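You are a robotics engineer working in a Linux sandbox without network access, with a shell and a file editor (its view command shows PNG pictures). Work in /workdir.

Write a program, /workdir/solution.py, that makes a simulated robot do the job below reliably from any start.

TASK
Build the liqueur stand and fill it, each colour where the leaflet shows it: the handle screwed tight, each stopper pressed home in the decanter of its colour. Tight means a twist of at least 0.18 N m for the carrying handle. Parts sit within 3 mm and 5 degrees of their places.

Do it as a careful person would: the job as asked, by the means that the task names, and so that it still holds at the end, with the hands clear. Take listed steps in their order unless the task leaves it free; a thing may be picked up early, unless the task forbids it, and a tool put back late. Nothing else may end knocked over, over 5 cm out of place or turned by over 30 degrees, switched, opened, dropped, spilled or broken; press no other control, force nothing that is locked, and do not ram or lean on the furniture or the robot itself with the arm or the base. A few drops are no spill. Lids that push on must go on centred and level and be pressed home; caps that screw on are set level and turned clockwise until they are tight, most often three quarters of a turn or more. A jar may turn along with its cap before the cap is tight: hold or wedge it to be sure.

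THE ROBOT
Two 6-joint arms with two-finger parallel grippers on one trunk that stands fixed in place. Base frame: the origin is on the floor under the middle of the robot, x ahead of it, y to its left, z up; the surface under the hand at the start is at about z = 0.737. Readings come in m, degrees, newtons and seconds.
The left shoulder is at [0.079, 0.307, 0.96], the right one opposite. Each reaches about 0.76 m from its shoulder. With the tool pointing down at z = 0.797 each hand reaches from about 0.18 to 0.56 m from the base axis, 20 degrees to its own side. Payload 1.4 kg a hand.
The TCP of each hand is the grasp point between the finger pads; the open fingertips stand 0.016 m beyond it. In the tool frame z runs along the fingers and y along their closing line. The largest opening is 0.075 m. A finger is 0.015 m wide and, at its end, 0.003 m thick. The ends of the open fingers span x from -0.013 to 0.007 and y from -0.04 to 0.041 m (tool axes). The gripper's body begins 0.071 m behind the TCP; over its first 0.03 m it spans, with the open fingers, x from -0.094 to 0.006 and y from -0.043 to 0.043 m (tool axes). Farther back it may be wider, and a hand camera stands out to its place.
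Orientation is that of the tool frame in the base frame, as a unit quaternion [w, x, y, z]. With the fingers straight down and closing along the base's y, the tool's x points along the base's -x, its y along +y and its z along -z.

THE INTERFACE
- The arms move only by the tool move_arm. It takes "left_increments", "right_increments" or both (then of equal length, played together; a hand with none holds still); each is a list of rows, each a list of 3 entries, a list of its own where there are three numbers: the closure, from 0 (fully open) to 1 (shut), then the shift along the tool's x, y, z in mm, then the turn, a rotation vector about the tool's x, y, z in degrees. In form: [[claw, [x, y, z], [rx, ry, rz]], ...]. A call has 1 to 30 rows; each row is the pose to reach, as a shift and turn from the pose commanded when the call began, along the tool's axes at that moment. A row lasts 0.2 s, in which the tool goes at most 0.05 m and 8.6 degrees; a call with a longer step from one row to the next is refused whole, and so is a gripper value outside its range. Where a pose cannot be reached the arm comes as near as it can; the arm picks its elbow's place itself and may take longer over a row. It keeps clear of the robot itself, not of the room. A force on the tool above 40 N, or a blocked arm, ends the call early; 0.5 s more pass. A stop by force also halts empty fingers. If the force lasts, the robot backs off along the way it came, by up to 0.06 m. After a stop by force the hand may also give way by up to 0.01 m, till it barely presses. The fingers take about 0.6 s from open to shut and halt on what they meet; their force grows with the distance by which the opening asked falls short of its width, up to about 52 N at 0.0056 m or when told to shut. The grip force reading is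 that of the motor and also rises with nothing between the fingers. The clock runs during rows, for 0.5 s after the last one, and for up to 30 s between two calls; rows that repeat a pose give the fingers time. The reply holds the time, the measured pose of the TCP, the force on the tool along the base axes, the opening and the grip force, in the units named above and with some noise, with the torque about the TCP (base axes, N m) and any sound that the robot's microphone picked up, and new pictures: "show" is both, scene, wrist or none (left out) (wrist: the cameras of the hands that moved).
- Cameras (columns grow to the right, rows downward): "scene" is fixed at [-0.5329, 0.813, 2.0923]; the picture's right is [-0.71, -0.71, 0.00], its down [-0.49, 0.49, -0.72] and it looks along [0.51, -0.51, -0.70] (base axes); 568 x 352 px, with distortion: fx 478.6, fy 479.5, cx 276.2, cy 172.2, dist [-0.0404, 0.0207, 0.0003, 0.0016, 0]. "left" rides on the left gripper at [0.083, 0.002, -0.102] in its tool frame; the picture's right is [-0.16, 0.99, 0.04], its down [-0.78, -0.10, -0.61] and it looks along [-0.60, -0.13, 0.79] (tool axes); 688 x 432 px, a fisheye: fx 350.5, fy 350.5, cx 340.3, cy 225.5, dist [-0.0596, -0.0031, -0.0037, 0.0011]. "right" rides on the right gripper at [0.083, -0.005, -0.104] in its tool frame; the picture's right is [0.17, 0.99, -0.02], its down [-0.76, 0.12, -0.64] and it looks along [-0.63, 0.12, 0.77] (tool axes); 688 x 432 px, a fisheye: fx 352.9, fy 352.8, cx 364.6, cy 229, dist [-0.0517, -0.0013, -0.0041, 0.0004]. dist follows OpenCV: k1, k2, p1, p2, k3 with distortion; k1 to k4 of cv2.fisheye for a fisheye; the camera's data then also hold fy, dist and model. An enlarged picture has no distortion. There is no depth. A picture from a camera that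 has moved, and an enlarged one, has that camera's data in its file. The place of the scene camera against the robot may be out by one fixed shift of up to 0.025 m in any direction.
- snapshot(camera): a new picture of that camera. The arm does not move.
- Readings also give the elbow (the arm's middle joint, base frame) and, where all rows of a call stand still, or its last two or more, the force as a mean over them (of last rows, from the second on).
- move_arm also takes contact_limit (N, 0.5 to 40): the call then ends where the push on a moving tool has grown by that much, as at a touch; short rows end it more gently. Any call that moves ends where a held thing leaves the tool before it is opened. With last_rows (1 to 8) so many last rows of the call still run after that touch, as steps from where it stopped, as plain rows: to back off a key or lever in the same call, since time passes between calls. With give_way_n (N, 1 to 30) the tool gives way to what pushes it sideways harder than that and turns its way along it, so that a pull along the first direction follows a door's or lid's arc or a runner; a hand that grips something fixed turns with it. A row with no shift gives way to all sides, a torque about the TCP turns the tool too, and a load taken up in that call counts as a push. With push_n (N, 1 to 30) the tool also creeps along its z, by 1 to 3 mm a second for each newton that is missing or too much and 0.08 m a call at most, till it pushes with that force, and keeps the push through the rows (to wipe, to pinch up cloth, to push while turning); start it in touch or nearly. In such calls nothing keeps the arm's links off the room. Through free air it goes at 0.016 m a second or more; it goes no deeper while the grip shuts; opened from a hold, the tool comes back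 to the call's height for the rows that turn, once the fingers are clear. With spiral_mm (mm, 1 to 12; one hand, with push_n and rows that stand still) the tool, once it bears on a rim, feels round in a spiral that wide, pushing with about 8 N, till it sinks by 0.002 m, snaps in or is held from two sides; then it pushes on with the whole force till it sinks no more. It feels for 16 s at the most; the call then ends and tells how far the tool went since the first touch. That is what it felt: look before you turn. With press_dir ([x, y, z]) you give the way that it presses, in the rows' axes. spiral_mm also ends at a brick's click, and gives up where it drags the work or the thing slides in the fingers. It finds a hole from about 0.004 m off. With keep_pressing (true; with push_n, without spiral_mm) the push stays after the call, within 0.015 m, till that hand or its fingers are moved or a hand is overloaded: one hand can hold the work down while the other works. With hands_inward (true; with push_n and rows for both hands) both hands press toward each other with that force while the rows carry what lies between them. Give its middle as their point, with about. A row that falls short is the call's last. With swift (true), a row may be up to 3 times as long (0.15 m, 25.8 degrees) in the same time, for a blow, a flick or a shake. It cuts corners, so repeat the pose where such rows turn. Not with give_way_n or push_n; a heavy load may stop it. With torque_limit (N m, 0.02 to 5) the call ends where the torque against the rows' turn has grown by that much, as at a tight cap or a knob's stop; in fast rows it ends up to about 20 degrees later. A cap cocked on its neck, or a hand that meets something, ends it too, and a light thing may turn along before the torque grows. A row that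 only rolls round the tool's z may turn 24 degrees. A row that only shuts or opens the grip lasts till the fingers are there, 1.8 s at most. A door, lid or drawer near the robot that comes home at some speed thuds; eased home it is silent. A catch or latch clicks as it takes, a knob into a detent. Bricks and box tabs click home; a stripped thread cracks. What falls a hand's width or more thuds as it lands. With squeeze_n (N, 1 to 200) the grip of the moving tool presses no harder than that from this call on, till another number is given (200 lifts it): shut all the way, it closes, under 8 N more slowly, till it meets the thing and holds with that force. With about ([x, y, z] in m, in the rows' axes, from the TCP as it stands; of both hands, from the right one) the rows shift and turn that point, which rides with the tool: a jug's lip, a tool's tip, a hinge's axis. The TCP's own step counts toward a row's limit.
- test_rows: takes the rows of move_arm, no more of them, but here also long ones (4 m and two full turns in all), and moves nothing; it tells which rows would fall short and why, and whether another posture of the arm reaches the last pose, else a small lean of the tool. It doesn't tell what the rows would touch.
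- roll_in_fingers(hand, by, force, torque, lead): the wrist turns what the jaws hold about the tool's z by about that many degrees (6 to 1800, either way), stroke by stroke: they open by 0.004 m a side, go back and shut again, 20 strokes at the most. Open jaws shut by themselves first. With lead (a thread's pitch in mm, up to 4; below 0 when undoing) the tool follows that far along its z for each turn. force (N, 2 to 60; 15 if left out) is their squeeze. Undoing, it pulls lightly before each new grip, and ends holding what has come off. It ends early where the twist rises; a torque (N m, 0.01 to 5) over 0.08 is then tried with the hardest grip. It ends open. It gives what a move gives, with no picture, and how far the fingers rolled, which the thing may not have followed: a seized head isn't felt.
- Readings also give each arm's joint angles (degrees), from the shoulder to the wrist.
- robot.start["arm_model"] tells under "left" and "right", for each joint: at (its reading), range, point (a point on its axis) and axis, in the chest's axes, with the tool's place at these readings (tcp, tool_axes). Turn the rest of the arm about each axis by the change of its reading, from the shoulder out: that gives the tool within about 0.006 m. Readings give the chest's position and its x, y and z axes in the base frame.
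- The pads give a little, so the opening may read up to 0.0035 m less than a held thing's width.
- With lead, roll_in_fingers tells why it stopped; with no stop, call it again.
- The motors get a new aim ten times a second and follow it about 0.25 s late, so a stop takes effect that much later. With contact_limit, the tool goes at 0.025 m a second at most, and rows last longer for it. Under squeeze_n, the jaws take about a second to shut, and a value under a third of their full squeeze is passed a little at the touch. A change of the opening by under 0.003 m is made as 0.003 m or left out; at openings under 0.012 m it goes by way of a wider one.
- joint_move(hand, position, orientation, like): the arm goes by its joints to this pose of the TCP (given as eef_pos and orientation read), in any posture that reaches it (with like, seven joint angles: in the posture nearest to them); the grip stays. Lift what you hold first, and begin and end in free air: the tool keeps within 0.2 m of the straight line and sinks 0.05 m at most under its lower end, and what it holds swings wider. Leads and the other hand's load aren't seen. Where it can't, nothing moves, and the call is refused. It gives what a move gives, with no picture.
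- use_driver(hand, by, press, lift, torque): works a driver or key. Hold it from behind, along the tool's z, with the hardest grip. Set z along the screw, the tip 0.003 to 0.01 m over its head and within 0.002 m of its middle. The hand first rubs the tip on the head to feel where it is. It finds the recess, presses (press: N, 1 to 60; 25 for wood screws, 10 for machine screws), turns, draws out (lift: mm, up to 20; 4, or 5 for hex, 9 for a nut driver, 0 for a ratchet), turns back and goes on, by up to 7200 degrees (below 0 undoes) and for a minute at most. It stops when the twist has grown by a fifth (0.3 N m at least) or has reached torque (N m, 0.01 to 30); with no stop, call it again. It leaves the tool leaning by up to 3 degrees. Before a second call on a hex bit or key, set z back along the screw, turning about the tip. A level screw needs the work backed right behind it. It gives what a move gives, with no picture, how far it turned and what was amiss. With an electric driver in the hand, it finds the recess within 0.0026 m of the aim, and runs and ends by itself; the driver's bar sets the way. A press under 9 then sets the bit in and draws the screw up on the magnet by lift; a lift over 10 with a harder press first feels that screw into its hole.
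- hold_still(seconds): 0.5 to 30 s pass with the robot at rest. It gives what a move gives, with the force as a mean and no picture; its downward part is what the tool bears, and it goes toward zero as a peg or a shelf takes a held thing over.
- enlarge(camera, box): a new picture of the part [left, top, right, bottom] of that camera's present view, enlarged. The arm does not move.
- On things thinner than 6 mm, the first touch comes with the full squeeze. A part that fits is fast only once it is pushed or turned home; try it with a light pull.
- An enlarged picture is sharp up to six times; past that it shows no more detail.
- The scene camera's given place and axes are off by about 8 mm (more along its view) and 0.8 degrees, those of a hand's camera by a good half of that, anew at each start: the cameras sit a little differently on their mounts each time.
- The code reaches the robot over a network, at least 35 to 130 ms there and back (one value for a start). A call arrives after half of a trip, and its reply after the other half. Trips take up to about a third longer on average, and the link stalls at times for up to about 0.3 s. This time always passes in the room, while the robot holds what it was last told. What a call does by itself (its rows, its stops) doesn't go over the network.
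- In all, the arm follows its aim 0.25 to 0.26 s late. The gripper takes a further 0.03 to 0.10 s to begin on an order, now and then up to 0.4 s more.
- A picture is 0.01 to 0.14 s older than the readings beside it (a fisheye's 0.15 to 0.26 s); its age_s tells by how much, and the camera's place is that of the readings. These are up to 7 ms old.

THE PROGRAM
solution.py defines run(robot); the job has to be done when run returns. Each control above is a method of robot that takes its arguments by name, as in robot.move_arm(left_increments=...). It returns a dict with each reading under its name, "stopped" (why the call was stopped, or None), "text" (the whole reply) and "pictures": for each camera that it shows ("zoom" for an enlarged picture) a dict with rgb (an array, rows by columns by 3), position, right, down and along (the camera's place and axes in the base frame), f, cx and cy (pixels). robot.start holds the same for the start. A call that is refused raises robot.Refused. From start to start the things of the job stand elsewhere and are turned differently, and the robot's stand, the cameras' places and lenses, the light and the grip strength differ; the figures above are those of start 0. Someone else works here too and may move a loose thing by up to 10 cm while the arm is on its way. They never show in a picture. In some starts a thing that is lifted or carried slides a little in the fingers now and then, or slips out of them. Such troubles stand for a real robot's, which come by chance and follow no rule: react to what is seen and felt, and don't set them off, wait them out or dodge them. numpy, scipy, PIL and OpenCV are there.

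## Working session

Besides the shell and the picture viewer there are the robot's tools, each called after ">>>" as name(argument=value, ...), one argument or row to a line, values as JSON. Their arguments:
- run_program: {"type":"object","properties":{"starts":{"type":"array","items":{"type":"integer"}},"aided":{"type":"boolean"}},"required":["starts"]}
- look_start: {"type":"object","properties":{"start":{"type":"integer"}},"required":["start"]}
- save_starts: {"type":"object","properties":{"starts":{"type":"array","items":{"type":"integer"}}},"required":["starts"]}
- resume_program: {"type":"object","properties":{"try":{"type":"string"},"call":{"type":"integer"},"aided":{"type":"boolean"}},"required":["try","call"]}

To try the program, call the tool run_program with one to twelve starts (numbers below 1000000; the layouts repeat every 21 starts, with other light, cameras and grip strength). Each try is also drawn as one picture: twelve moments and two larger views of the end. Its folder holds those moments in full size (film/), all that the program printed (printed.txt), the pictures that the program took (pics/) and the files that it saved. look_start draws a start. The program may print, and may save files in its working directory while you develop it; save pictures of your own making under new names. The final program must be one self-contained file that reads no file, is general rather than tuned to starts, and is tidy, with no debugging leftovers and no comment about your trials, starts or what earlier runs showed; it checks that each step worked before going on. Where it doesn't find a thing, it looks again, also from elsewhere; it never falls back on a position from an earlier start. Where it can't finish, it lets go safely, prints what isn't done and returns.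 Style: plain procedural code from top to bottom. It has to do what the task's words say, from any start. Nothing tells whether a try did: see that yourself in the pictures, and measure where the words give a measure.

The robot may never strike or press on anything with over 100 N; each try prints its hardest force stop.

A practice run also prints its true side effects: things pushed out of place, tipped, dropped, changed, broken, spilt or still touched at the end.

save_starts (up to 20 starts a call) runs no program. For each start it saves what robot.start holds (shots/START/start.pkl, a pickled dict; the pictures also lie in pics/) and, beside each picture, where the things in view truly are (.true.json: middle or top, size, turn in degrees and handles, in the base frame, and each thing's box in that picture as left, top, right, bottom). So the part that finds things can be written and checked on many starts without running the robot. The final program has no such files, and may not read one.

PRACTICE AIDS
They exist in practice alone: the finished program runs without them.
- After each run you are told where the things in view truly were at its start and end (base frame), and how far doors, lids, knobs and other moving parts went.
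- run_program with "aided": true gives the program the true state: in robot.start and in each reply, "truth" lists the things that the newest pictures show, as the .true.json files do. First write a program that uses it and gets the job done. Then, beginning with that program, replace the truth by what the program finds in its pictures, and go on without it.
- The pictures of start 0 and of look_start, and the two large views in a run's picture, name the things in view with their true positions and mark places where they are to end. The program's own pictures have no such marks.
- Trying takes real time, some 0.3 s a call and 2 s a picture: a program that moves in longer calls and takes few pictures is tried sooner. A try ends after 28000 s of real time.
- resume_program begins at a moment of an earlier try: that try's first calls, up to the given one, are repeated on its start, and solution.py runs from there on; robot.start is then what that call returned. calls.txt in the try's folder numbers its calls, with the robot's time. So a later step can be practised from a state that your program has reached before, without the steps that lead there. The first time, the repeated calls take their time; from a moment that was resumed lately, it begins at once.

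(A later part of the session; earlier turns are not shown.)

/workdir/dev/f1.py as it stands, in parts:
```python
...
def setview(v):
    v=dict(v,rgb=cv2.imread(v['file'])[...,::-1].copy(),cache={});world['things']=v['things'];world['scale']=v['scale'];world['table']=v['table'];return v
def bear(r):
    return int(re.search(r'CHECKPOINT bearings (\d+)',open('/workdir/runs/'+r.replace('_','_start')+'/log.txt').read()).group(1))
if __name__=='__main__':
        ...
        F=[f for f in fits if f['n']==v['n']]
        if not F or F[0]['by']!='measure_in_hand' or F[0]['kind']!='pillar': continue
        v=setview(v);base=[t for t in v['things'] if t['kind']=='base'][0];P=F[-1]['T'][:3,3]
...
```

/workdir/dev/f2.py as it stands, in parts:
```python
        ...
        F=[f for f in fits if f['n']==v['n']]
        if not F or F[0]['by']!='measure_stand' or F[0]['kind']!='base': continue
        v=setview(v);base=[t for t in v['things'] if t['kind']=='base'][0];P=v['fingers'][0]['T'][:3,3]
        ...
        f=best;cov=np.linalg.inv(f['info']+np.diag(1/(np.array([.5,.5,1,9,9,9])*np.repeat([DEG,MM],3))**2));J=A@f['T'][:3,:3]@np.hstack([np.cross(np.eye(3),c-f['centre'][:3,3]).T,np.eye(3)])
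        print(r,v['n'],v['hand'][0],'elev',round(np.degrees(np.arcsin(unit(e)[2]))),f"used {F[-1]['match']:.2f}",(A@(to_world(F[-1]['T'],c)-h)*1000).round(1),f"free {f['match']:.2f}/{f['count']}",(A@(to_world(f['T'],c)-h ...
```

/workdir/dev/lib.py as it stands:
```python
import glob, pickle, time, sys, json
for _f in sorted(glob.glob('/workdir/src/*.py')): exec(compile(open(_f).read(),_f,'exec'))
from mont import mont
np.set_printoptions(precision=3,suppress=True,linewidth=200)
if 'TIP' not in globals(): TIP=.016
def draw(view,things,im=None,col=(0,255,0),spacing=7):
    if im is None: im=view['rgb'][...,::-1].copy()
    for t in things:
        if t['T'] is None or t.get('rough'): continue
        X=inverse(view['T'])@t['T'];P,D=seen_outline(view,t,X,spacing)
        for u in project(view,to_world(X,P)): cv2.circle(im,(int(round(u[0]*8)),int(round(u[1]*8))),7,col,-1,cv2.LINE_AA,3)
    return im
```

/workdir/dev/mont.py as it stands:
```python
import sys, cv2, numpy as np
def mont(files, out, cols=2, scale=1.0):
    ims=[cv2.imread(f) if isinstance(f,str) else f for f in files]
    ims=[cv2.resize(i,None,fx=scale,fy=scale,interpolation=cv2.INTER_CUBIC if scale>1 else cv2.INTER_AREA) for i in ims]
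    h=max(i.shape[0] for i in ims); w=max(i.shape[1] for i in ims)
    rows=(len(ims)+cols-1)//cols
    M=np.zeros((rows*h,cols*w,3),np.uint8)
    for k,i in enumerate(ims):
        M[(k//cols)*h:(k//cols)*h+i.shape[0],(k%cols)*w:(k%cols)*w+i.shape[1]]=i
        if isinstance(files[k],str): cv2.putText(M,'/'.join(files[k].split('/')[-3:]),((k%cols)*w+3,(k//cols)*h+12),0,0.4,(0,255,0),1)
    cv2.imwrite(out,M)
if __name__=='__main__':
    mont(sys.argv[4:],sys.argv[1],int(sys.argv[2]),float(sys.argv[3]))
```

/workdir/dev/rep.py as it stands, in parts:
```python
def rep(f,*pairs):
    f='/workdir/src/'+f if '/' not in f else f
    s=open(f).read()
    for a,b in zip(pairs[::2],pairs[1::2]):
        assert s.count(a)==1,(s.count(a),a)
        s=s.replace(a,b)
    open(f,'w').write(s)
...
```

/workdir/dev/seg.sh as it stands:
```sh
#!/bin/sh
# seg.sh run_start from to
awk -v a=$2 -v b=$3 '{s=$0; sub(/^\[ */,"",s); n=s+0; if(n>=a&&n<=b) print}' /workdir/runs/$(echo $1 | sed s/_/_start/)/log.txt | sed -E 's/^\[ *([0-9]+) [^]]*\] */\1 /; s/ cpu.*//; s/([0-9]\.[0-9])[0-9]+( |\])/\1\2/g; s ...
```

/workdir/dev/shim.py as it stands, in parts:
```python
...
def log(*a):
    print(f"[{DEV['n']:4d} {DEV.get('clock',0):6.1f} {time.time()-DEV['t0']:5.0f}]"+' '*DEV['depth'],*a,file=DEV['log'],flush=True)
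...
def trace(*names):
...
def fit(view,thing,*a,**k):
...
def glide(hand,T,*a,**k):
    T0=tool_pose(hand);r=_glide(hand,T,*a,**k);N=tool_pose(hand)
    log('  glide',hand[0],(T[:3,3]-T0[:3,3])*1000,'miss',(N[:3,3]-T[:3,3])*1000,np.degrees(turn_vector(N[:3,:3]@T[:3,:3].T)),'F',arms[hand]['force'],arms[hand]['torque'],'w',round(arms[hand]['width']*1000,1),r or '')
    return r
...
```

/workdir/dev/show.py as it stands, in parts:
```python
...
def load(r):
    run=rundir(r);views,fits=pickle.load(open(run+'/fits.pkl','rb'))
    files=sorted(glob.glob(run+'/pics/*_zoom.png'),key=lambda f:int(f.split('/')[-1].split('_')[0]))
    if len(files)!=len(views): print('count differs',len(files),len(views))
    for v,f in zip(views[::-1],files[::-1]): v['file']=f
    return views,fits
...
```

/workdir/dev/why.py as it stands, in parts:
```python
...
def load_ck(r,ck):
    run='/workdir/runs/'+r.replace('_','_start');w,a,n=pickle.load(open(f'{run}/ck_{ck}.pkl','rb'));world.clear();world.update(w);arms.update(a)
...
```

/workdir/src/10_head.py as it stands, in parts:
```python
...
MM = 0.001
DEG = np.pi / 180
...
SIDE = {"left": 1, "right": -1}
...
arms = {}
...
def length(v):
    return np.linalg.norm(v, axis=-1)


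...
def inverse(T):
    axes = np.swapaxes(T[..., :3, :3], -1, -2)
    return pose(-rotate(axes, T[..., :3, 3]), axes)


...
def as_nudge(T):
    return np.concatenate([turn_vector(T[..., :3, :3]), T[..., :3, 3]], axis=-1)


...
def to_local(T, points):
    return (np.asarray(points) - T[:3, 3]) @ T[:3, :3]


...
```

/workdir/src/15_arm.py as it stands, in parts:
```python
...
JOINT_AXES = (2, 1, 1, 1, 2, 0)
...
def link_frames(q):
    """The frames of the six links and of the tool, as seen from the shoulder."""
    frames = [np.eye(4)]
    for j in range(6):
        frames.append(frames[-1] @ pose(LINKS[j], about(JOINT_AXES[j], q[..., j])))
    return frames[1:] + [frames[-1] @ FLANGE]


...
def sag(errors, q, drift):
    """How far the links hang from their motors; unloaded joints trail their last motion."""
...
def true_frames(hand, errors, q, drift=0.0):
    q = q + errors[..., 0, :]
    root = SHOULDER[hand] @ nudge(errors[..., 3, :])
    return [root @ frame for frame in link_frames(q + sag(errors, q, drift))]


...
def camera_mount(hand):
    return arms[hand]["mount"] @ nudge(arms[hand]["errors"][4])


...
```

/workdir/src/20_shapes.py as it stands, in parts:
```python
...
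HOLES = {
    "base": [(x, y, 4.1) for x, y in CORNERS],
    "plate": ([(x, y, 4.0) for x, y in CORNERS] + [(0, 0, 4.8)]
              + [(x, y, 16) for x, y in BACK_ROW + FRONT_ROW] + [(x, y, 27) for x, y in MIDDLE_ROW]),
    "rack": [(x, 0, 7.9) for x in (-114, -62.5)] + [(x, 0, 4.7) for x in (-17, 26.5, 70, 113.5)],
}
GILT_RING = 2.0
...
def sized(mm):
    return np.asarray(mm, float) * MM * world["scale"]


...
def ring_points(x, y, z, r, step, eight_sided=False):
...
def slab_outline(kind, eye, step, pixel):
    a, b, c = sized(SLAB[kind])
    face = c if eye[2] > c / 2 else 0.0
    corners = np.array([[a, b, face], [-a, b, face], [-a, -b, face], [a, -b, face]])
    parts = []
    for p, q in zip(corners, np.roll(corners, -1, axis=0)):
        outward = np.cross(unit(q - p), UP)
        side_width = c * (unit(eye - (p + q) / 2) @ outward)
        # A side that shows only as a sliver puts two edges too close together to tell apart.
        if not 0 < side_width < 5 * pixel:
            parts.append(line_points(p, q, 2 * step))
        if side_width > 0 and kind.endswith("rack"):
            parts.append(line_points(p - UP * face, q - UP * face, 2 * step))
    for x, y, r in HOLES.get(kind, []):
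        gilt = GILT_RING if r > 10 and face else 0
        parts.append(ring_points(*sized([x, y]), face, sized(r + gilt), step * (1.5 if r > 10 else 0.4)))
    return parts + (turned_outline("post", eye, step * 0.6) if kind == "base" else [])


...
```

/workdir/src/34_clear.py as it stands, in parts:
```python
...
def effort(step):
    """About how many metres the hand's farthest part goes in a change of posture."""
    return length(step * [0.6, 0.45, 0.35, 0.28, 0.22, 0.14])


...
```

View /workdir/v/a.png

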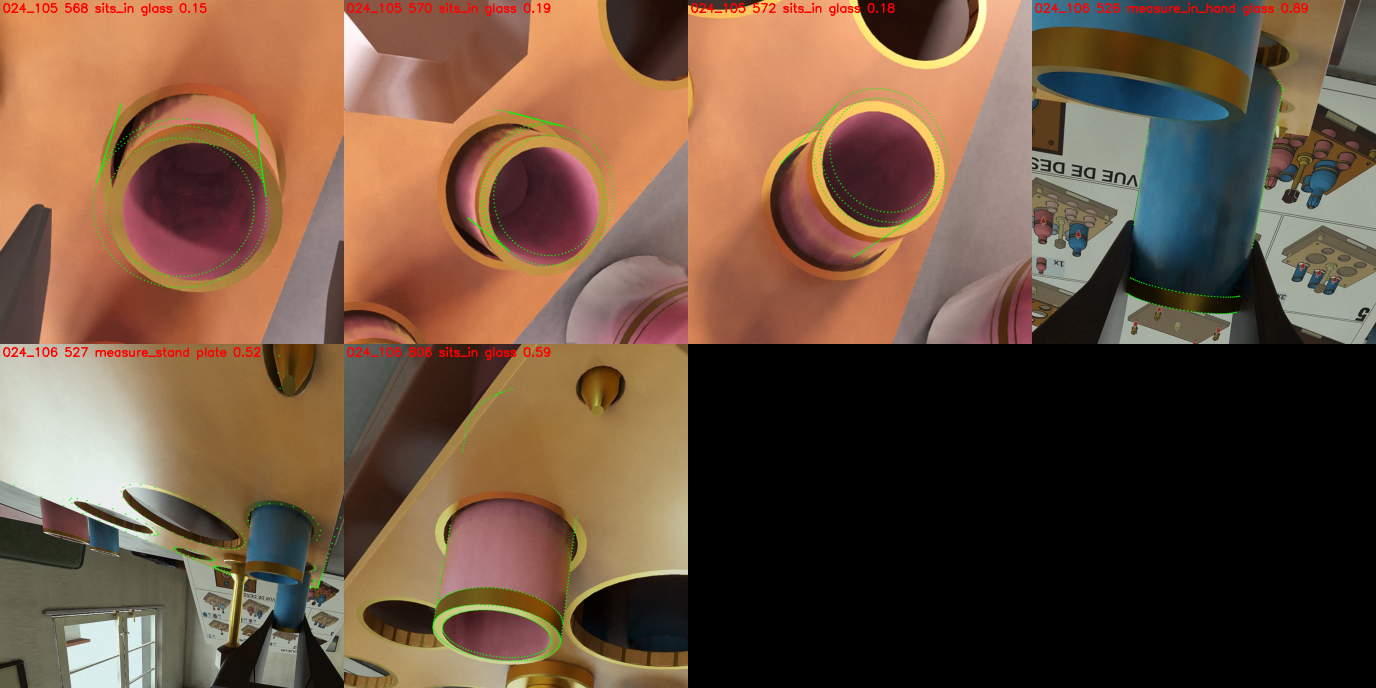

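```bash
cd /workdir/dev; cat > f3.py <<'E'
from f1 import *
def forces(r):
    out={}
    for l in open('/workdir/runs/'+r.replace('_','_start')+'/log.txt'):
        m=re.match(r'\[ *(\d+).*glide.* F \[(.*?)\] \[(.*?)\]',l)
        if m: out[int(m.group(1))]=np.array((m.group(2)+' '+m.group(3)).split(),float)
    return out
D=[]
for r in sys.argv[1:]:
    load_ck(r,bear(r));views,fits=load(r);W=forces(r)
    for v in views:
        F=[f for f in fits if f['n']==v['n']]
        if not F or F[0]['by']!='measure_stand' or F[-1]['match']<.55: continue
        ns=[n for n in W if 0<v['n']-n<3]
        v=setview(v);th=[t for t in v['things'] if t['kind']==F[0]['kind']][0];th['T']=F[-1]['T']
        f=fit(v,th,(.5,.5,1,3,3,3))
        if f: D.append(dict(r=r,n=v['n'],hand=v['hand'],q=v['q'],drift=v['drift'],X=f['X']@f['centre'],info=f['info'],W=W[max(ns)] if ns else None,kind=th['kind'],errors=arms[v['hand']]['errors'],mount=camera_mount(v['hand']),match=f['match'],count=f['count']))
pickle.dump(D,open('/tmp/f3.pkl','wb'));print(len(D))
E
OMP_NUM_THREADS=1 python3 f3.py 024_112 024_105 024_106 024_108 024_109 024_113 024_118 024_121
cat > f4.py <<'E'
from lib import *
D=pickle.load(open('/tmp/f3.pkl','rb'))
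def tau(d):
    fr=link_frames(d['q']);W=d['W']
    return np.array([-(np.cross(fr[-1][:3,3]-f[:3,3],W[:3])+W[3:])@f[:3,a] for f,a in zip(fr,JOINT_AXES)]) if W is not None else np.full(6,np.nan)
def obj(d,dq=0): return true_frames(d['hand'],d['errors'],d['q']+dq,0.0)[-1]@d['mount']@d['X']
out=[]
for a,b in zip(D,D[1:]):
    if a['r']!=b['r'] or a['hand']!=b['hand'] or a['kind']!=b['kind'] or b['n']-a['n']>12 or effort(a['q']-b['q'])>.05: continue
    A,B=obj(a),obj(b);e=as_nudge(inverse(B)@A)
    J=np.array([as_nudge(inverse(B)@obj(b,1e-5*u))/1e-5 for u in np.eye(6)]).T
    C=np.linalg.inv(a['info']+np.eye(6))+np.linalg.inv(b['info']+np.eye(6));H=J.T@np.linalg.inv(C)@J+np.eye(6)/(.4*DEG)**2
    dq=np.linalg.solve(H,J.T@np.linalg.inv(C)@e);sd=np.sqrt(np.diag(np.linalg.inv(H)))
    out.append((a,b,dq/DEG,sd/DEG,tau(a),tau(b)))
pickle.dump(out,open('/tmp/f4.pkl','wb'));print(len(out))
print('rms',np.sqrt(np.mean([o[2]**2 for o in out],0)),'sd',np.median([o[3] for o in out],0))
for a,b,dq,sd,ta,tb in [o for o in out if np.isfinite(o[4][0]+o[5][0])][:45]:
    print(a['r'],a['n'],b['n'],' | '.join(f"dq {dq[j]:5.2f} mv {(b['q']-a['q'])[j]/DEG:5.2f} dr {a['drift'][j]:4.1f}>{b['drift'][j]:4.1f} tau {ta[j]:5.2f}>{tb[j]:5.2f}" for j in (0,4)))
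E
python3 f4.py
```

```text
277
172
rms [0.112 0.115 0.185 0.189 0.119 0.199] sd [0.042 0.109 0.206 0.191 0.1   0.086]
024_112 129 138 dq  0.08 mv -0.41 dr  1.0> 0.8 tau  0.16>-0.63 | dq -0.01 mv  0.52 dr -1.0> 0.6 tau  0.08>-0.18
024_112 138 145 dq  0.02 mv -0.04 dr  0.8> 0.8 tau -0.63> 0.37 | dq  0.04 mv -0.16 dr  0.6>-1.0 tau -0.18> 0.10
024_112 145 154 dq  0.12 mv -0.17 dr  0.8>-1.0 tau  0.37> 0.20 | dq  0.02 mv -0.22 dr -1.0>-0.9 tau  0.10>-0.03
024_112 154 160 dq -0.15 mv  0.15 dr -1.0>-0.2 tau  0.20>-0.27 | dq -0.02 mv  0.29 dr -0.9>-1.0 tau -0.03>-0.05
024_105 206 215 dq  0.10 mv -0.22 dr -0.5>-1.0 tau  0.46>-0.32 | dq -0.05 mv -0.20 dr  1.0>-1.0 tau  0.18>-0.13
024_105 215 219 dq -0.28 mv  0.48 dr -1.0> 1.0 tau -0.32>-0.18 | dq  0.01 mv  0.03 dr -1.0>-0.2 tau -0.13>-0.02
024_106 130 140 dq  0.15 mv -0.24 dr  0.5>-1.0 tau -0.15>-0.28 | dq  0.01 mv  0.12 dr -1.0> 0.8 tau -0.06>-0.08
024_106 144 154 dq -0.01 mv -0.10 dr -1.0>-0.8 tau  0.12>-0.98 | dq -0.03 mv  0.92 dr  0.4> 1.0 tau  0.00>-0.27
024_106 154 159 dq -0.08 mv  0.06 dr -0.8>-0.2 tau -0.98> 0.20 | dq  0.08 mv -0.55 dr  1.0> 0.7 tau -0.27> 0.07
024_106 550 553 dq -0.02 mv -0.29 dr -1.0>-1.0 tau -0.68>-0.67 | dq  0.08 mv  0.54 dr  1.0> 1.0 tau -0.23>-0.25
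024_106 672 681 dq -0.05 mv  0.09 dr -0.3> 1.0 tau -0.03>-0.72 | dq -0.05 mv -0.15 dr  1.0>-0.7 tau  0.02>-0.24
024_106 681 685 dq  0.02 mv  0.04 dr  1.0> 1.0 tau -0.72> 0.20 | dq -0.12 mv -0.01 dr -0.7>-1.0 tau -0.24> 0.07
024_106 685 695 dq  0.13 mv -0.11 dr  1.0>-1.0 tau  0.20> 0.00 | dq -0.02 mv -0.09 dr -1.0> 1.0 tau  0.07> 0.01
024_106 731 740 dq  0.26 mv -0.38 dr  1.0>-1.0 tau  0.10> 0.39 | dq -0.17 mv  0.31 dr -1.0>-0.2 tau -0.00> 0.14
024_106 740 743 dq -0.00 mv  0.03 dr -1.0>-0.7 tau  0.39>-0.16 | dq -0.01 mv -0.00 dr -0.2>-0.4 tau  0.14> 0.01
024_106 743 753 dq -0.17 mv  0.37 dr -0.7> 0.4 tau -0.16> 0.07 | dq  0.02 mv -0.70 dr -0.4>-1.0 tau  0.01> 0.08
024_106 753 756 dq  0.07 mv -0.04 dr  0.4> 0.0 tau  0.07> 0.15 | dq -0.06 mv  0.00 dr -1.0> 0.2 tau  0.08> 0.07
024_109 251 260 dq  0.03 mv  0.03 dr -1.0>-0.1 tau  0.07> 0.33 | dq -0.06 mv  0.10 dr  1.0>-0.7 tau -0.02> 0.09
024_109 260 263 dq  0.07 mv -0.05 dr -0.1>-0.6 tau  0.33> 0.01 | dq -0.01 mv  0.01 dr -0.7>-0.8 tau  0.09> 0.02
024_109 298 307 dq  0.13 mv -0.31 dr  1.0>-0.0 tau -0.65>-0.37 | dq  0.05 mv  0.08 dr -1.0>-0.6 tau -0.38>-0.04
024_109 318 324 dq -0.20 mv  0.29 dr -1.0> 1.0 tau -0.01> 0.75 | dq  0.03 mv -0.05 dr -0.3>-1.0 tau  0.17> 0.29
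024_109 545 555 dq -0.01 mv  0.33 dr -0.8>-0.1 tau -0.67>-0.14 | dq  0.01 mv -0.68 dr -0.3> 1.0 tau -0.12>-0.14
024_109 555 559 dq  0.02 mv -0.48 dr -0.1>-1.0 tau -0.14>-1.20 | dq  0.02 mv  0.89 dr  1.0> 0.5 tau -0.14>-0.14
024_113 262 272 dq  0.02 mv -0.01 dr -1.0>-0.6 tau  0.16> 0.12 | dq -0.10 mv -0.30 dr  0.7> 0.8 tau  0.04>-0.02
024_113 495 505 dq  0.26 mv -0.03 dr  1.0>-1.0 tau  0.96>-0.68 | dq  0.01 mv -0.08 dr -0.9>-0.5 tau  0.06>-0.20
024_113 505 512 dq -0.26 mv  0.08 dr -1.0> 1.0 tau -0.68> 0.23 | dq -0.04 mv  0.21 dr -0.5> 0.6 tau -0.20>-0.06
024_121 487 497 dq -0.05 mv -0.27 dr  1.0>-1.0 tau  0.05>-0.03 | dq  0.00 mv  0.28 dr  0.2>-1.0 tau  0.16> 0.06
024_121 497 502 dq -0.33 mv  0.42 dr -1.0> 1.0 tau -0.03> 0.14 | dq  0.32 mv -0.42 dr -1.0>-1.0 tau  0.06> 0.19
024_121 502 512 dq  0.32 mv -0.26 dr  1.0> 0.3 tau  0.14> 0.33 | dq -0.27 mv  0.60 dr -1.0>-1.0 tau  0.19> 0.10
```

```bash
cd /workdir/dev; head -c 600 ../runs/024_start106/calls.txt; ls ../runs/024_start106 | grep -v ck_; cat > f5.py <<'E'
from lib import *
out=pickle.load(open('/tmp/f4.pkl','rb'))
for j in range(6):
    y=np.array([o[2][j] for o in out]);x=np.array([(o[1]['drift']-o[0]['drift'])[j] for o in out]);m=np.clip(np.array([(o[1]['q']-o[0]['q'])[j]/DEG for o in out]),-.4,.4)
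    own=np.array([(sag(o[1]['errors'],o[1]['q'],o[1]['drift'])-sag(o[1]['errors'],o[1]['q'],0)-sag(o[0]['errors'],o[0]['q'],o[0]['drift'])+sag(o[0]['errors'],o[0]['q'],0))[j]/DEG for o in out])
    A=np.c_[x,m];c=np.linalg.lstsq(A,y,rcond=None)[0]
    print(j,'raw',y.std().round(3),'model',(y-own).std().round(3),'fit',c,(y-A@c).std().round(3),'mean',y.mean().round(3))
for r in sorted({o[0]['r'] for o in out}):
  for h in SIDE:
    O=[o for o in out if o[0]['r']==r and o[0]['hand']==h]
    if len(O)>4: print(r,h,len(O),'play',O[0][0]['errors'][2]/DEG,'dq0 sorted',np.sort(np.abs([o[2][0] for o in O]))[::-1][:6].round(2))
E
python3 f5.py; ./seg.sh 024_106 667 705 | grep -v "glide r \[[-0-9. ]* -\?[0-2]\.[0-9]*\] miss"; python3 show.py a 4 0.5 '024_106:n in (671,672,680,681)'
```

```text
1 2.4 s move_arm
2 5.3 s move_arm
3 5.4 s enlarge
4 11.7 s move_arm
5 11.8 s enlarge
6 11.9 s enlarge
7 14.6 s move_arm
8 14.8 s enlarge
9 17.4 s move_arm
10 17.6 s enlarge
11 19.9 s move_arm
12 20.0 s enlarge
13 23.5 s move_arm
14 23.6 s enlarge
15 27.9 s move_arm
16 28.0 s enlarge
17 33.1 s move_arm
18 33.2 s enlarge
19 35.3 s move_arm
20 35.4 s enlarge
21 42.1 s move_arm
22 42.3 s enlarge
23 45.8 s move_arm
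24 45.9 s enlarge
25 49.8 s move_arm
26 53.1 s move_arm
27 53.3 s enlarge
28 53.4 s enlarge
29 57.7 s move_arm
30 57.9 s enlarge
31 61.6 s move_arm
32 61.7 s enlarge
33 66.6 s move_arm
3calls.txt
film
film.png
fits.pkl
log.txt
pics
printed.txt
solution.py
truth.pkl
0 raw 0.112 model 0.085 fit [-0.076 -0.01 ] 0.083 mean 0.001
1 raw 0.115 model 0.115 fit [-0.026  0.006] 0.114 mean 0.006
2 raw 0.185 model 0.185 fit [ 0.003 -0.032] 0.185 mean 0.005
3 raw 0.189 model 0.191 fit [-0.012  0.013] 0.188 mean -0.011
4 raw 0.119 model 0.128 fit [-0.009 -0.055] 0.118 mean 0.01
5 raw 0.199 model 0.197 fit [-0.025 -0.015] 0.197 mean 0.004
024_105 left 5 play [0.128 0.    0.    0.121 0.087 0.023] dq0 sorted [0.28 0.17 0.15 0.1  0.03]
024_105 right 17 play [0.084 0.    0.    0.089 0.169 0.036] dq0 sorted [0.14 0.14 0.11 0.1  0.09 0.09]
024_106 left 21 play [0.058 0.    0.    0.127 0.155 0.042] dq0 sorted [0.21 0.2  0.17 0.15 0.09 0.09]
024_106 right 14 play [0.093 0.    0.    0.12  0.115 0.041] dq0 sorted [0.26 0.17 0.14 0.13 0.07 0.05]
024_108 right 20 play [0.076 0.    0.    0.101 0.106 0.034] dq0 sorted [0.23 0.21 0.17 0.17 0.14 0.14]
024_109 left 12 play [0.099 0.    0.    0.12  0.145 0.033] dq0 sorted [0.2  0.19 0.13 0.12 0.11 0.09]
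024_109 right 17 play [0.112 0.    0.    0.119 0.118 0.039] dq0 sorted [0.27 0.14 0.11 0.11 0.11 0.09]
024_112 right 5 play [0.108 0.    0.    0.119 0.127 0.012] dq0 sorted [0.15 0.12 0.08 0.05 0.02]
024_113 left 5 play [0.132 0.    0.    0.125 0.118 0.059] dq0 sorted [0.03 0.02 0.02 0.01 0.01]
024_113 right 23 play [0.115 0.    0.    0.15  0.084 0.049] dq0 sorted [0.29 0.26 0.26 0.26 0.22 0.15]
024_121 left 5 play [0.111 0.    0.    0.119 0.089 0.045] dq0 sorted [0.37 0.12 0.1  0.06 0.05]
024_121 right 23 play [0.083 0.    0.    0.102 0.117 0.034] dq0 sorted [0.33 0.32 0.21 0.1  0.1  0.09]
667 in_hand glass 0.93/383 d [-0.3 0.7 -0.0] [-0.3 0.0 57.2] foot [546.2 -28.8 80.0]
668 stand plate 0.57/84 d [0.6 4.0 -1.9] [-0.2 0.1 57.3] foot [576.5 52.7 49.4]
669 glide r [1.0 3.9 -20.3] miss [-0.0 -0.1 1.1] [-0.1 -0.2 -0.0] F [0.6 -0.6 0.4] [-0.0 0. 0.0] w 29.6 
671 in_hand glass 0.93/387 d [-0.4 -0.3 -0.3] [0.2 0.1 57.3] foot [546.3 -24.8 59.5]
672 stand plate 0.68/82 d [-0.2 0.2 0.1] [-0.2 0.1 57.3] foot [576.2 53. 49.5]
678 glide r [-0.5 -0.2 -8.1] miss [0.0 -0.0 4.5] [0.1 -0.2 0.0] F [-0.8 -1.2 4.4] [0.0 -0.0 0.0] w 29.5 
679 glide r [-0.0 0.0 6.4] miss [0.9 0.5 0.9] [0.1 -0.1 0.0] F [-5.4 -1.5 -1.4] [0.0 -0.0 0.0] w 29.5 
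680 in_hand glass 0.93/383 d [0.3 -0. 0.0] [-0.1 -0.1 57.3] foot [548.3 -24.0 60.8]
681 stand plate 0.69/87 d [-0.0 -0.0 0.0] [-0.1 0.0 57.3] foot [576.2 52.9 49.6]
684 in_hand glass 0.92/384 d [-0.0 0.0 -0.2] [0.0 -0.0 57.3] foot [546.0 -24.8 59.4]
685 stand plate 0.69/82 d [0.1 0.4 0.5] [-0.1 0.0 57.3] foot [576.3 53.3 50.1]
691 glide r [0.2 -0.1 -6.9] miss [0.1 -0.5 3.0] [-0.0 -0.1 -0.0] F [-9. -5.1 1.2] [0.0 -0.0 0.0] w 29.5 
692 glide r [-0.1 0.5 -10.0] miss [-0.1 -0.4 8.4] [-0.0 -0.0 -0.0] F [-5.2 -3.2 10.7] [-0.0 0.0 0.0] w 29.5 
693 glide r [0.1 0.4 9.5] miss [0.4 0.0 -0.8] [-0.0 -0.0 0.0] F [0. 0. -1.1] [0. 0. 0.] w 29.5 
694 in_hand glass 0.92/384 d [-0.1 0. 0.2] [-0.0 0.1 57.3] foot [547.3 -24.4 59.6]
695 stand plate 0.67/82 d [-0.1 0.0 0.1] [-0.1 0.0 57.3] foot [576.2 53.3 50.2]
696 in_hand glass 0.94/384 d [-0.0 -0.0 0.0] [-0.0 0.1 57.3] foot [547.3 -24.4 59.6]
697 stand plate 0.63/80 d [0.0 0.1 -0.0] [-0.1 0.0 57.3] foot [576.3 53.5 50.2]
703 glide r [0.4 0.6 -6.2] miss [-0.1 -0.5 3.4] [-0.0 -0.0 0.0] F [2.8 1.1 6.5] [-0.0 0.0 0.0] w 29.5 
704 glide r [0.1 0.5 -10.4] miss [-0.6 -0.7 8.6] [-0.0 -0.0 0.0] F [1.6 -0.8 12.7] [-0.0 0.0 -0.0] w 29.5 
705 glide r [0.6 0.7 9.3] miss [0.7 0.1 0.0] [0.0 -0.3 0.0] F [-6.9 -2.7 -0.4] [0. -0.0 0.0] w 29.5 
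705 < lead_in False
705 > set_aside right
705 > lead_in right dict
4
```

View /workdir/v/a.png

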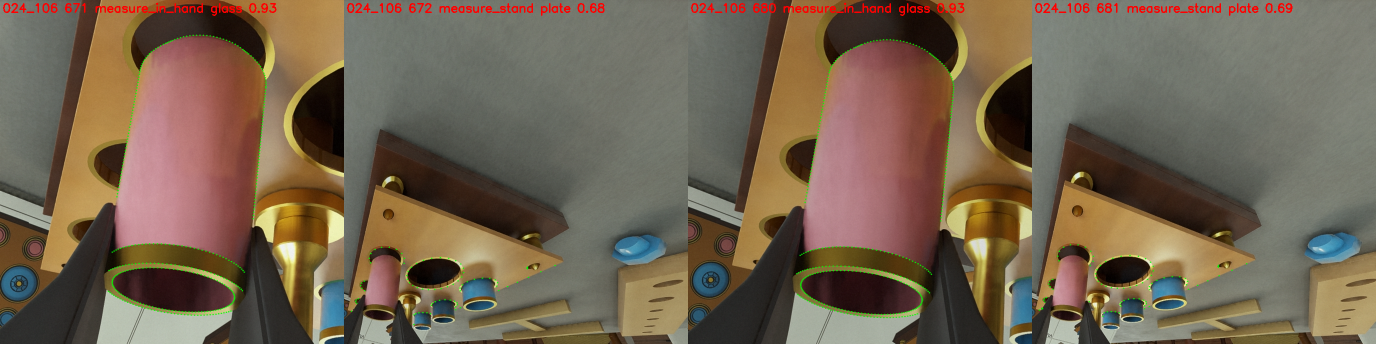

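```bash
cd /workdir/dev; python3 show.py a 1 1 '024_106:n in (672,)'; python3 -c "
import cv2;im=cv2.imread('/workdir/v/a.png');cv2.imwrite('/workdir/v/a.png',cv2.resize(im[330:688,0:470],None,fx=2.5,fy=2.5,interpolation=cv2.INTER_CUBIC))"
```

```text
1
```

View /workdir/v/a.png

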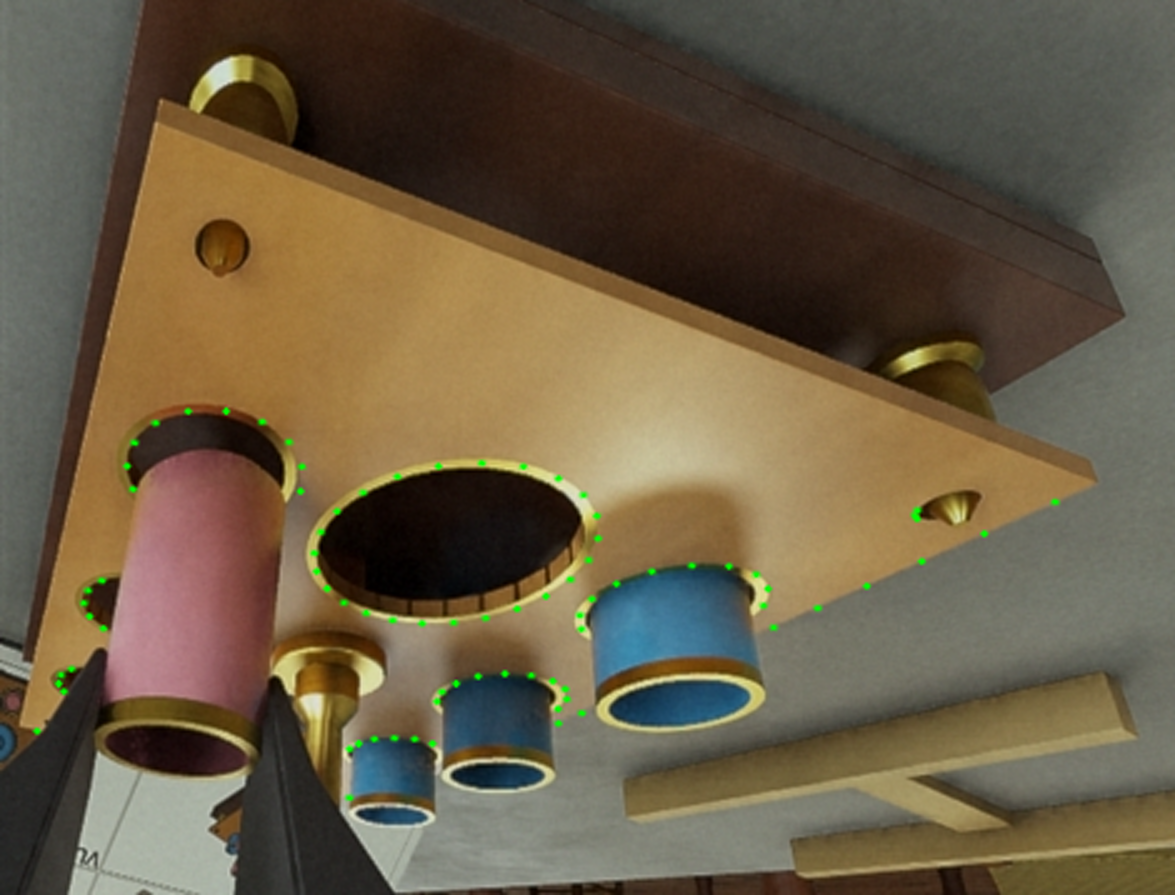

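```bash
cd /workdir/dev; cat rep.py; python3 - <<'E'
from rep import *
rep('20_shapes.py','''        gilt = GILT_RING if r > 10 and face else 0
        parts.append(ring_points(*sized([x, y]), face, sized(r + gilt), step * (1.5 if r > 10 else 0.4)))
''','''        radii = [r + GILT_RING, r][:1 + (GILT_RING * MM > 5 * pixel)] if r > 10 and face else [r]
        parts += [ring_points(*sized([x, y]), face, radius, step * (1.5 if r > 10 else 0.4)) for radius in sized(radii)]
''')
E
cat > f6.py <<'E'
from f1 import *
ims=[]
for r in sys.argv[2:]:
    load_ck(r,bear(r));views,fits=load(r);L=open('/workdir/runs/'+r.replace('_','_start')+'/log.txt').read().split('\n')
    for v in views:
        F=[f for f in fits if f['n']==v['n']];G=[f for f in fits if f['n']==v['n']+1]
        if not F or F[0]['by']!='measure_in_hand' or not G or G[0]['by']!='measure_stand' or F[0]['kind'] not in sys.argv[1]: continue
        F=max(F,key=lambda f:f['match']);v=setview(v);host=[t for t in v['things'] if t['kind']==G[0]['kind']][0]
        if F['T'][2,3]-host['T'][2,3]>.02+.02*(host['kind']=='base' or F['kind']=='handle'): continue
        me=min([t for t in v['things'] if t['kind']==F['kind']],key=lambda t:length(t['T'][:3,3]-F['T'][:3,3]));me['T']=F['T']
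        f=fit(v,host,(.15,.15,.3,2,2,1.5),4*MM)
        H=sized(HOLES[host['kind']])[:,:2];off=lambda T:(lambda p:(p-H[length(H-p).argmin()])*1000)(to_local(T,F['T'][:3,3])[:2])
        if not f: print(r,v['n'],'none');continue
        cov=np.linalg.inv(f['info'][3:,3:]+np.eye(3)*1e4)
        print(r,v['n'],F['kind'],f"{f['match']:.2f}/{f['count']}",'zoom',off(f['T']).round(1),'zoom-wide',(off(f['T'])-off(G[0]['T'])).round(1),'dz',round((f['T'][2,3]-G[0]['T'][2,3])*1000,1),'sd',round(np.sqrt(np.trace(cov))*1000,1))
        host['T']=f['T'];ims.append((f['match'],cv2.putText(draw(v,[host]),f"{r} {v['n']} {f['match']:.2f}",(5,30),0,1,(0,0,255),2)))
ims.sort(key=lambda x:x[0]);mont([i for _,i in ims[::max(1,len(ims)//8)][:8]],'/workdir/v/a.png',4,.6)
E
OMP_NUM_THREADS=1 python3 f6.py glass 024_109 024_113 024_106 | head -50
```

```text
def rep(f,*pairs):
    f='/workdir/src/'+f if '/' not in f else f
    s=open(f).read()
    for a,b in zip(pairs[::2],pairs[1::2]):
        assert s.count(a)==1,(s.count(a),a)
        s=s.replace(a,b)
    open(f,'w').write(s)
def setfn(f,name,text):
    import re
    f='/workdir/src/'+f if '/' not in f else f
    s=open(f).read()
    m=re.search(r'^def '+name+r'\(.*?(?=^\S|\Z)',s,re.S|re.M) if False else None
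    i=s.index('\ndef '+name+'(')+1
    m=re.search(r'\n\n\n(?=\S|\Z)',s[i:])
    j=i+m.end() if m else len(s)
    open(f,'w').write(s[:i]+(text.strip('\n')+'\n\n\n' if text.strip() else '')+s[j:])
024_109 507 glass 0.82/227 zoom [0.9 1.5] zoom-wide [-0.  0.] dz -0.4 sd 0.1
024_109 544 glass 0.70/41 zoom [-1.7  0. ] zoom-wide [-1.3 -0.4] dz -0.4 sd 0.1
024_109 554 glass 0.85/78 zoom [-0.2  1.4] zoom-wide [ 0.1 -0.1] dz 0.8 sd 0.1
024_109 558 glass 0.72/42 zoom [-1.5 -0.1] zoom-wide [-0.7 -0.3] dz 0.9 sd 0.1
024_109 591 glass 0.67/354 zoom [ 0.4 -0.4] zoom-wide [-0.3  0. ] dz 0.3 sd 0.1
024_109 629 glass 0.85/239 zoom [-0.9 -0.7] zoom-wide [ 0.  -0.4] dz 0.6 sd 0.1
024_113 460 glass 0.82/334 zoom [ 1.3 -1.5] zoom-wide [ 0.2 -0.2] dz 0.3 sd 0.1
024_113 494 glass 0.85/128 zoom [-0.7 -1.7] zoom-wide [0.  0.2] dz 0.7 sd 0.1
024_113 504 glass 0.80/144 zoom [0.5 1.4] zoom-wide [0.  0.2] dz 0.7 sd 0.1
024_113 511 glass 0.82/138 zoom [0.5 0.2] zoom-wide [0.1 0.1] dz 0.6 sd 0.1
024_113 546 glass 0.79/258 zoom [ 0.8 -1. ] zoom-wide [-0.1 -0.2] dz 0.3 sd 0.1
024_113 580 glass 0.76/287 zoom [ 0.7 -2.1] zoom-wide [ 0.2 -0.1] dz 0.3 sd 0.1
024_113 613 glass 0.94/75 zoom [-2.4 -0.5] zoom-wide [-0.3 -0.2] dz 0.1 sd 0.2
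024_113 651 glass 0.80/196 zoom [-1.6 -2.7] zoom-wide [-0.1 -0.1] dz 0.3 sd 0.1
024_106 494 glass 0.80/303 zoom [-1.5 -1.4] zoom-wide [-0.1  0.1] dz 0.1 sd 0.1
024_106 526 glass 0.71/190 zoom [-0.1  1. ] zoom-wide [0.8 0.1] dz 0.2 sd 0.4
024_106 536 glass 0.70/178 zoom [-0.4  1.3] zoom-wide [ 1.  -0.1] dz 0.1 sd 0.4
024_106 540 glass 0.67/235 zoom [ 0.8 -2. ] zoom-wide [ 0.5 -0.3] dz -0.1 sd 0.3
024_106 549 glass 0.72/200 zoom [-0.7  0.8] zoom-wide [ 0.9 -0.2] dz 0.1 sd 0.4
024_106 552 glass 0.73/201 zoom [0.2 0.3] zoom-wide [ 0.7 -0.1] dz -0.1 sd 0.3
024_106 585 glass 0.73/201 zoom [-1.4 -0.8] zoom-wide [-2.2 -0.4] dz -0.7 sd 0.3
024_106 640 glass 0.75/423 zoom [-0.2 -1.1] zoom-wide [ 0.  -0.3] dz 0.7 sd 0.1
024_106 671 glass 0.82/255 zoom [1.2 2.4] zoom-wide [1.8 2.4] dz 1.3 sd 0.1
024_106 680 glass 0.75/257 zoom [3.5 2.2] zoom-wide [1.7 2.3] dz 1.4 sd 0.1
024_106 684 glass 0.80/257 zoom [0.9 2.2] zoom-wide [1.9 2.3] dz 1.4 sd 0.1
024_106 694 glass 0.82/258 zoom [2.1 1.8] zoom-wide [1.8 2. ] dz 1.2 sd 0.1
024_106 696 glass 0.80/263 zoom [2.1 1.8] zoom-wide [1.9 2.1] dz 1.3 sd 0.1
024_106 730 glass 0.83/320 zoom [1.8 2.9] zoom-wide [1.8 2.4] dz 1.4 sd 0.1
024_106 739 glass 0.81/310 zoom [2.3 2.3] zoom-wide [1.4 2.4] dz 2.0 sd 0.1
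024_106 742 glass 0.82/308 zoom [2.  2.3] zoom-wide [1.7 2.2] dz 1.3 sd 0.1
024_106 752 glass 0.83/308 zoom [1.6 1.9] zoom-wide [1.8 2.3] dz 1.3 sd 0.1
024_106 755 glass 0.84/302 zoom [1.8 2. ] zoom-wide [2.  2.2] dz 1.4 sd 0.1
024_106 794 glass 0.43/383 zoom [-2.1  0.7] zoom-wide [-2.1 -0.4] dz -0.7 sd 0.2
024_106 831 glass 0.11/246 zoom [-2.4  0.8] zoom-wide [-0.9  0.8] dz -2.4 sd 0.4
024_106 898 glass 0.09/352 zoom [4.6 5.7] zoom-wide [-0.3 -0. ] dz 1.0 sd 0.5
024_106 1020 glass 0.10/375 zoom [6.8 4.6] zoom-wide [0.8 1.3] dz -3.1 sd 0.4
024_106 1056 glass 0.10/405 zoom [ 2.9 -2.8] zoom-wide [-1.8 -0.9] dz 1.8 sd 0.3
024_106 1095 glass 0.10/439 zoom [6.4 5.4] zoom-wide [-1.   1.7] dz 0.6 sd 0.5
```

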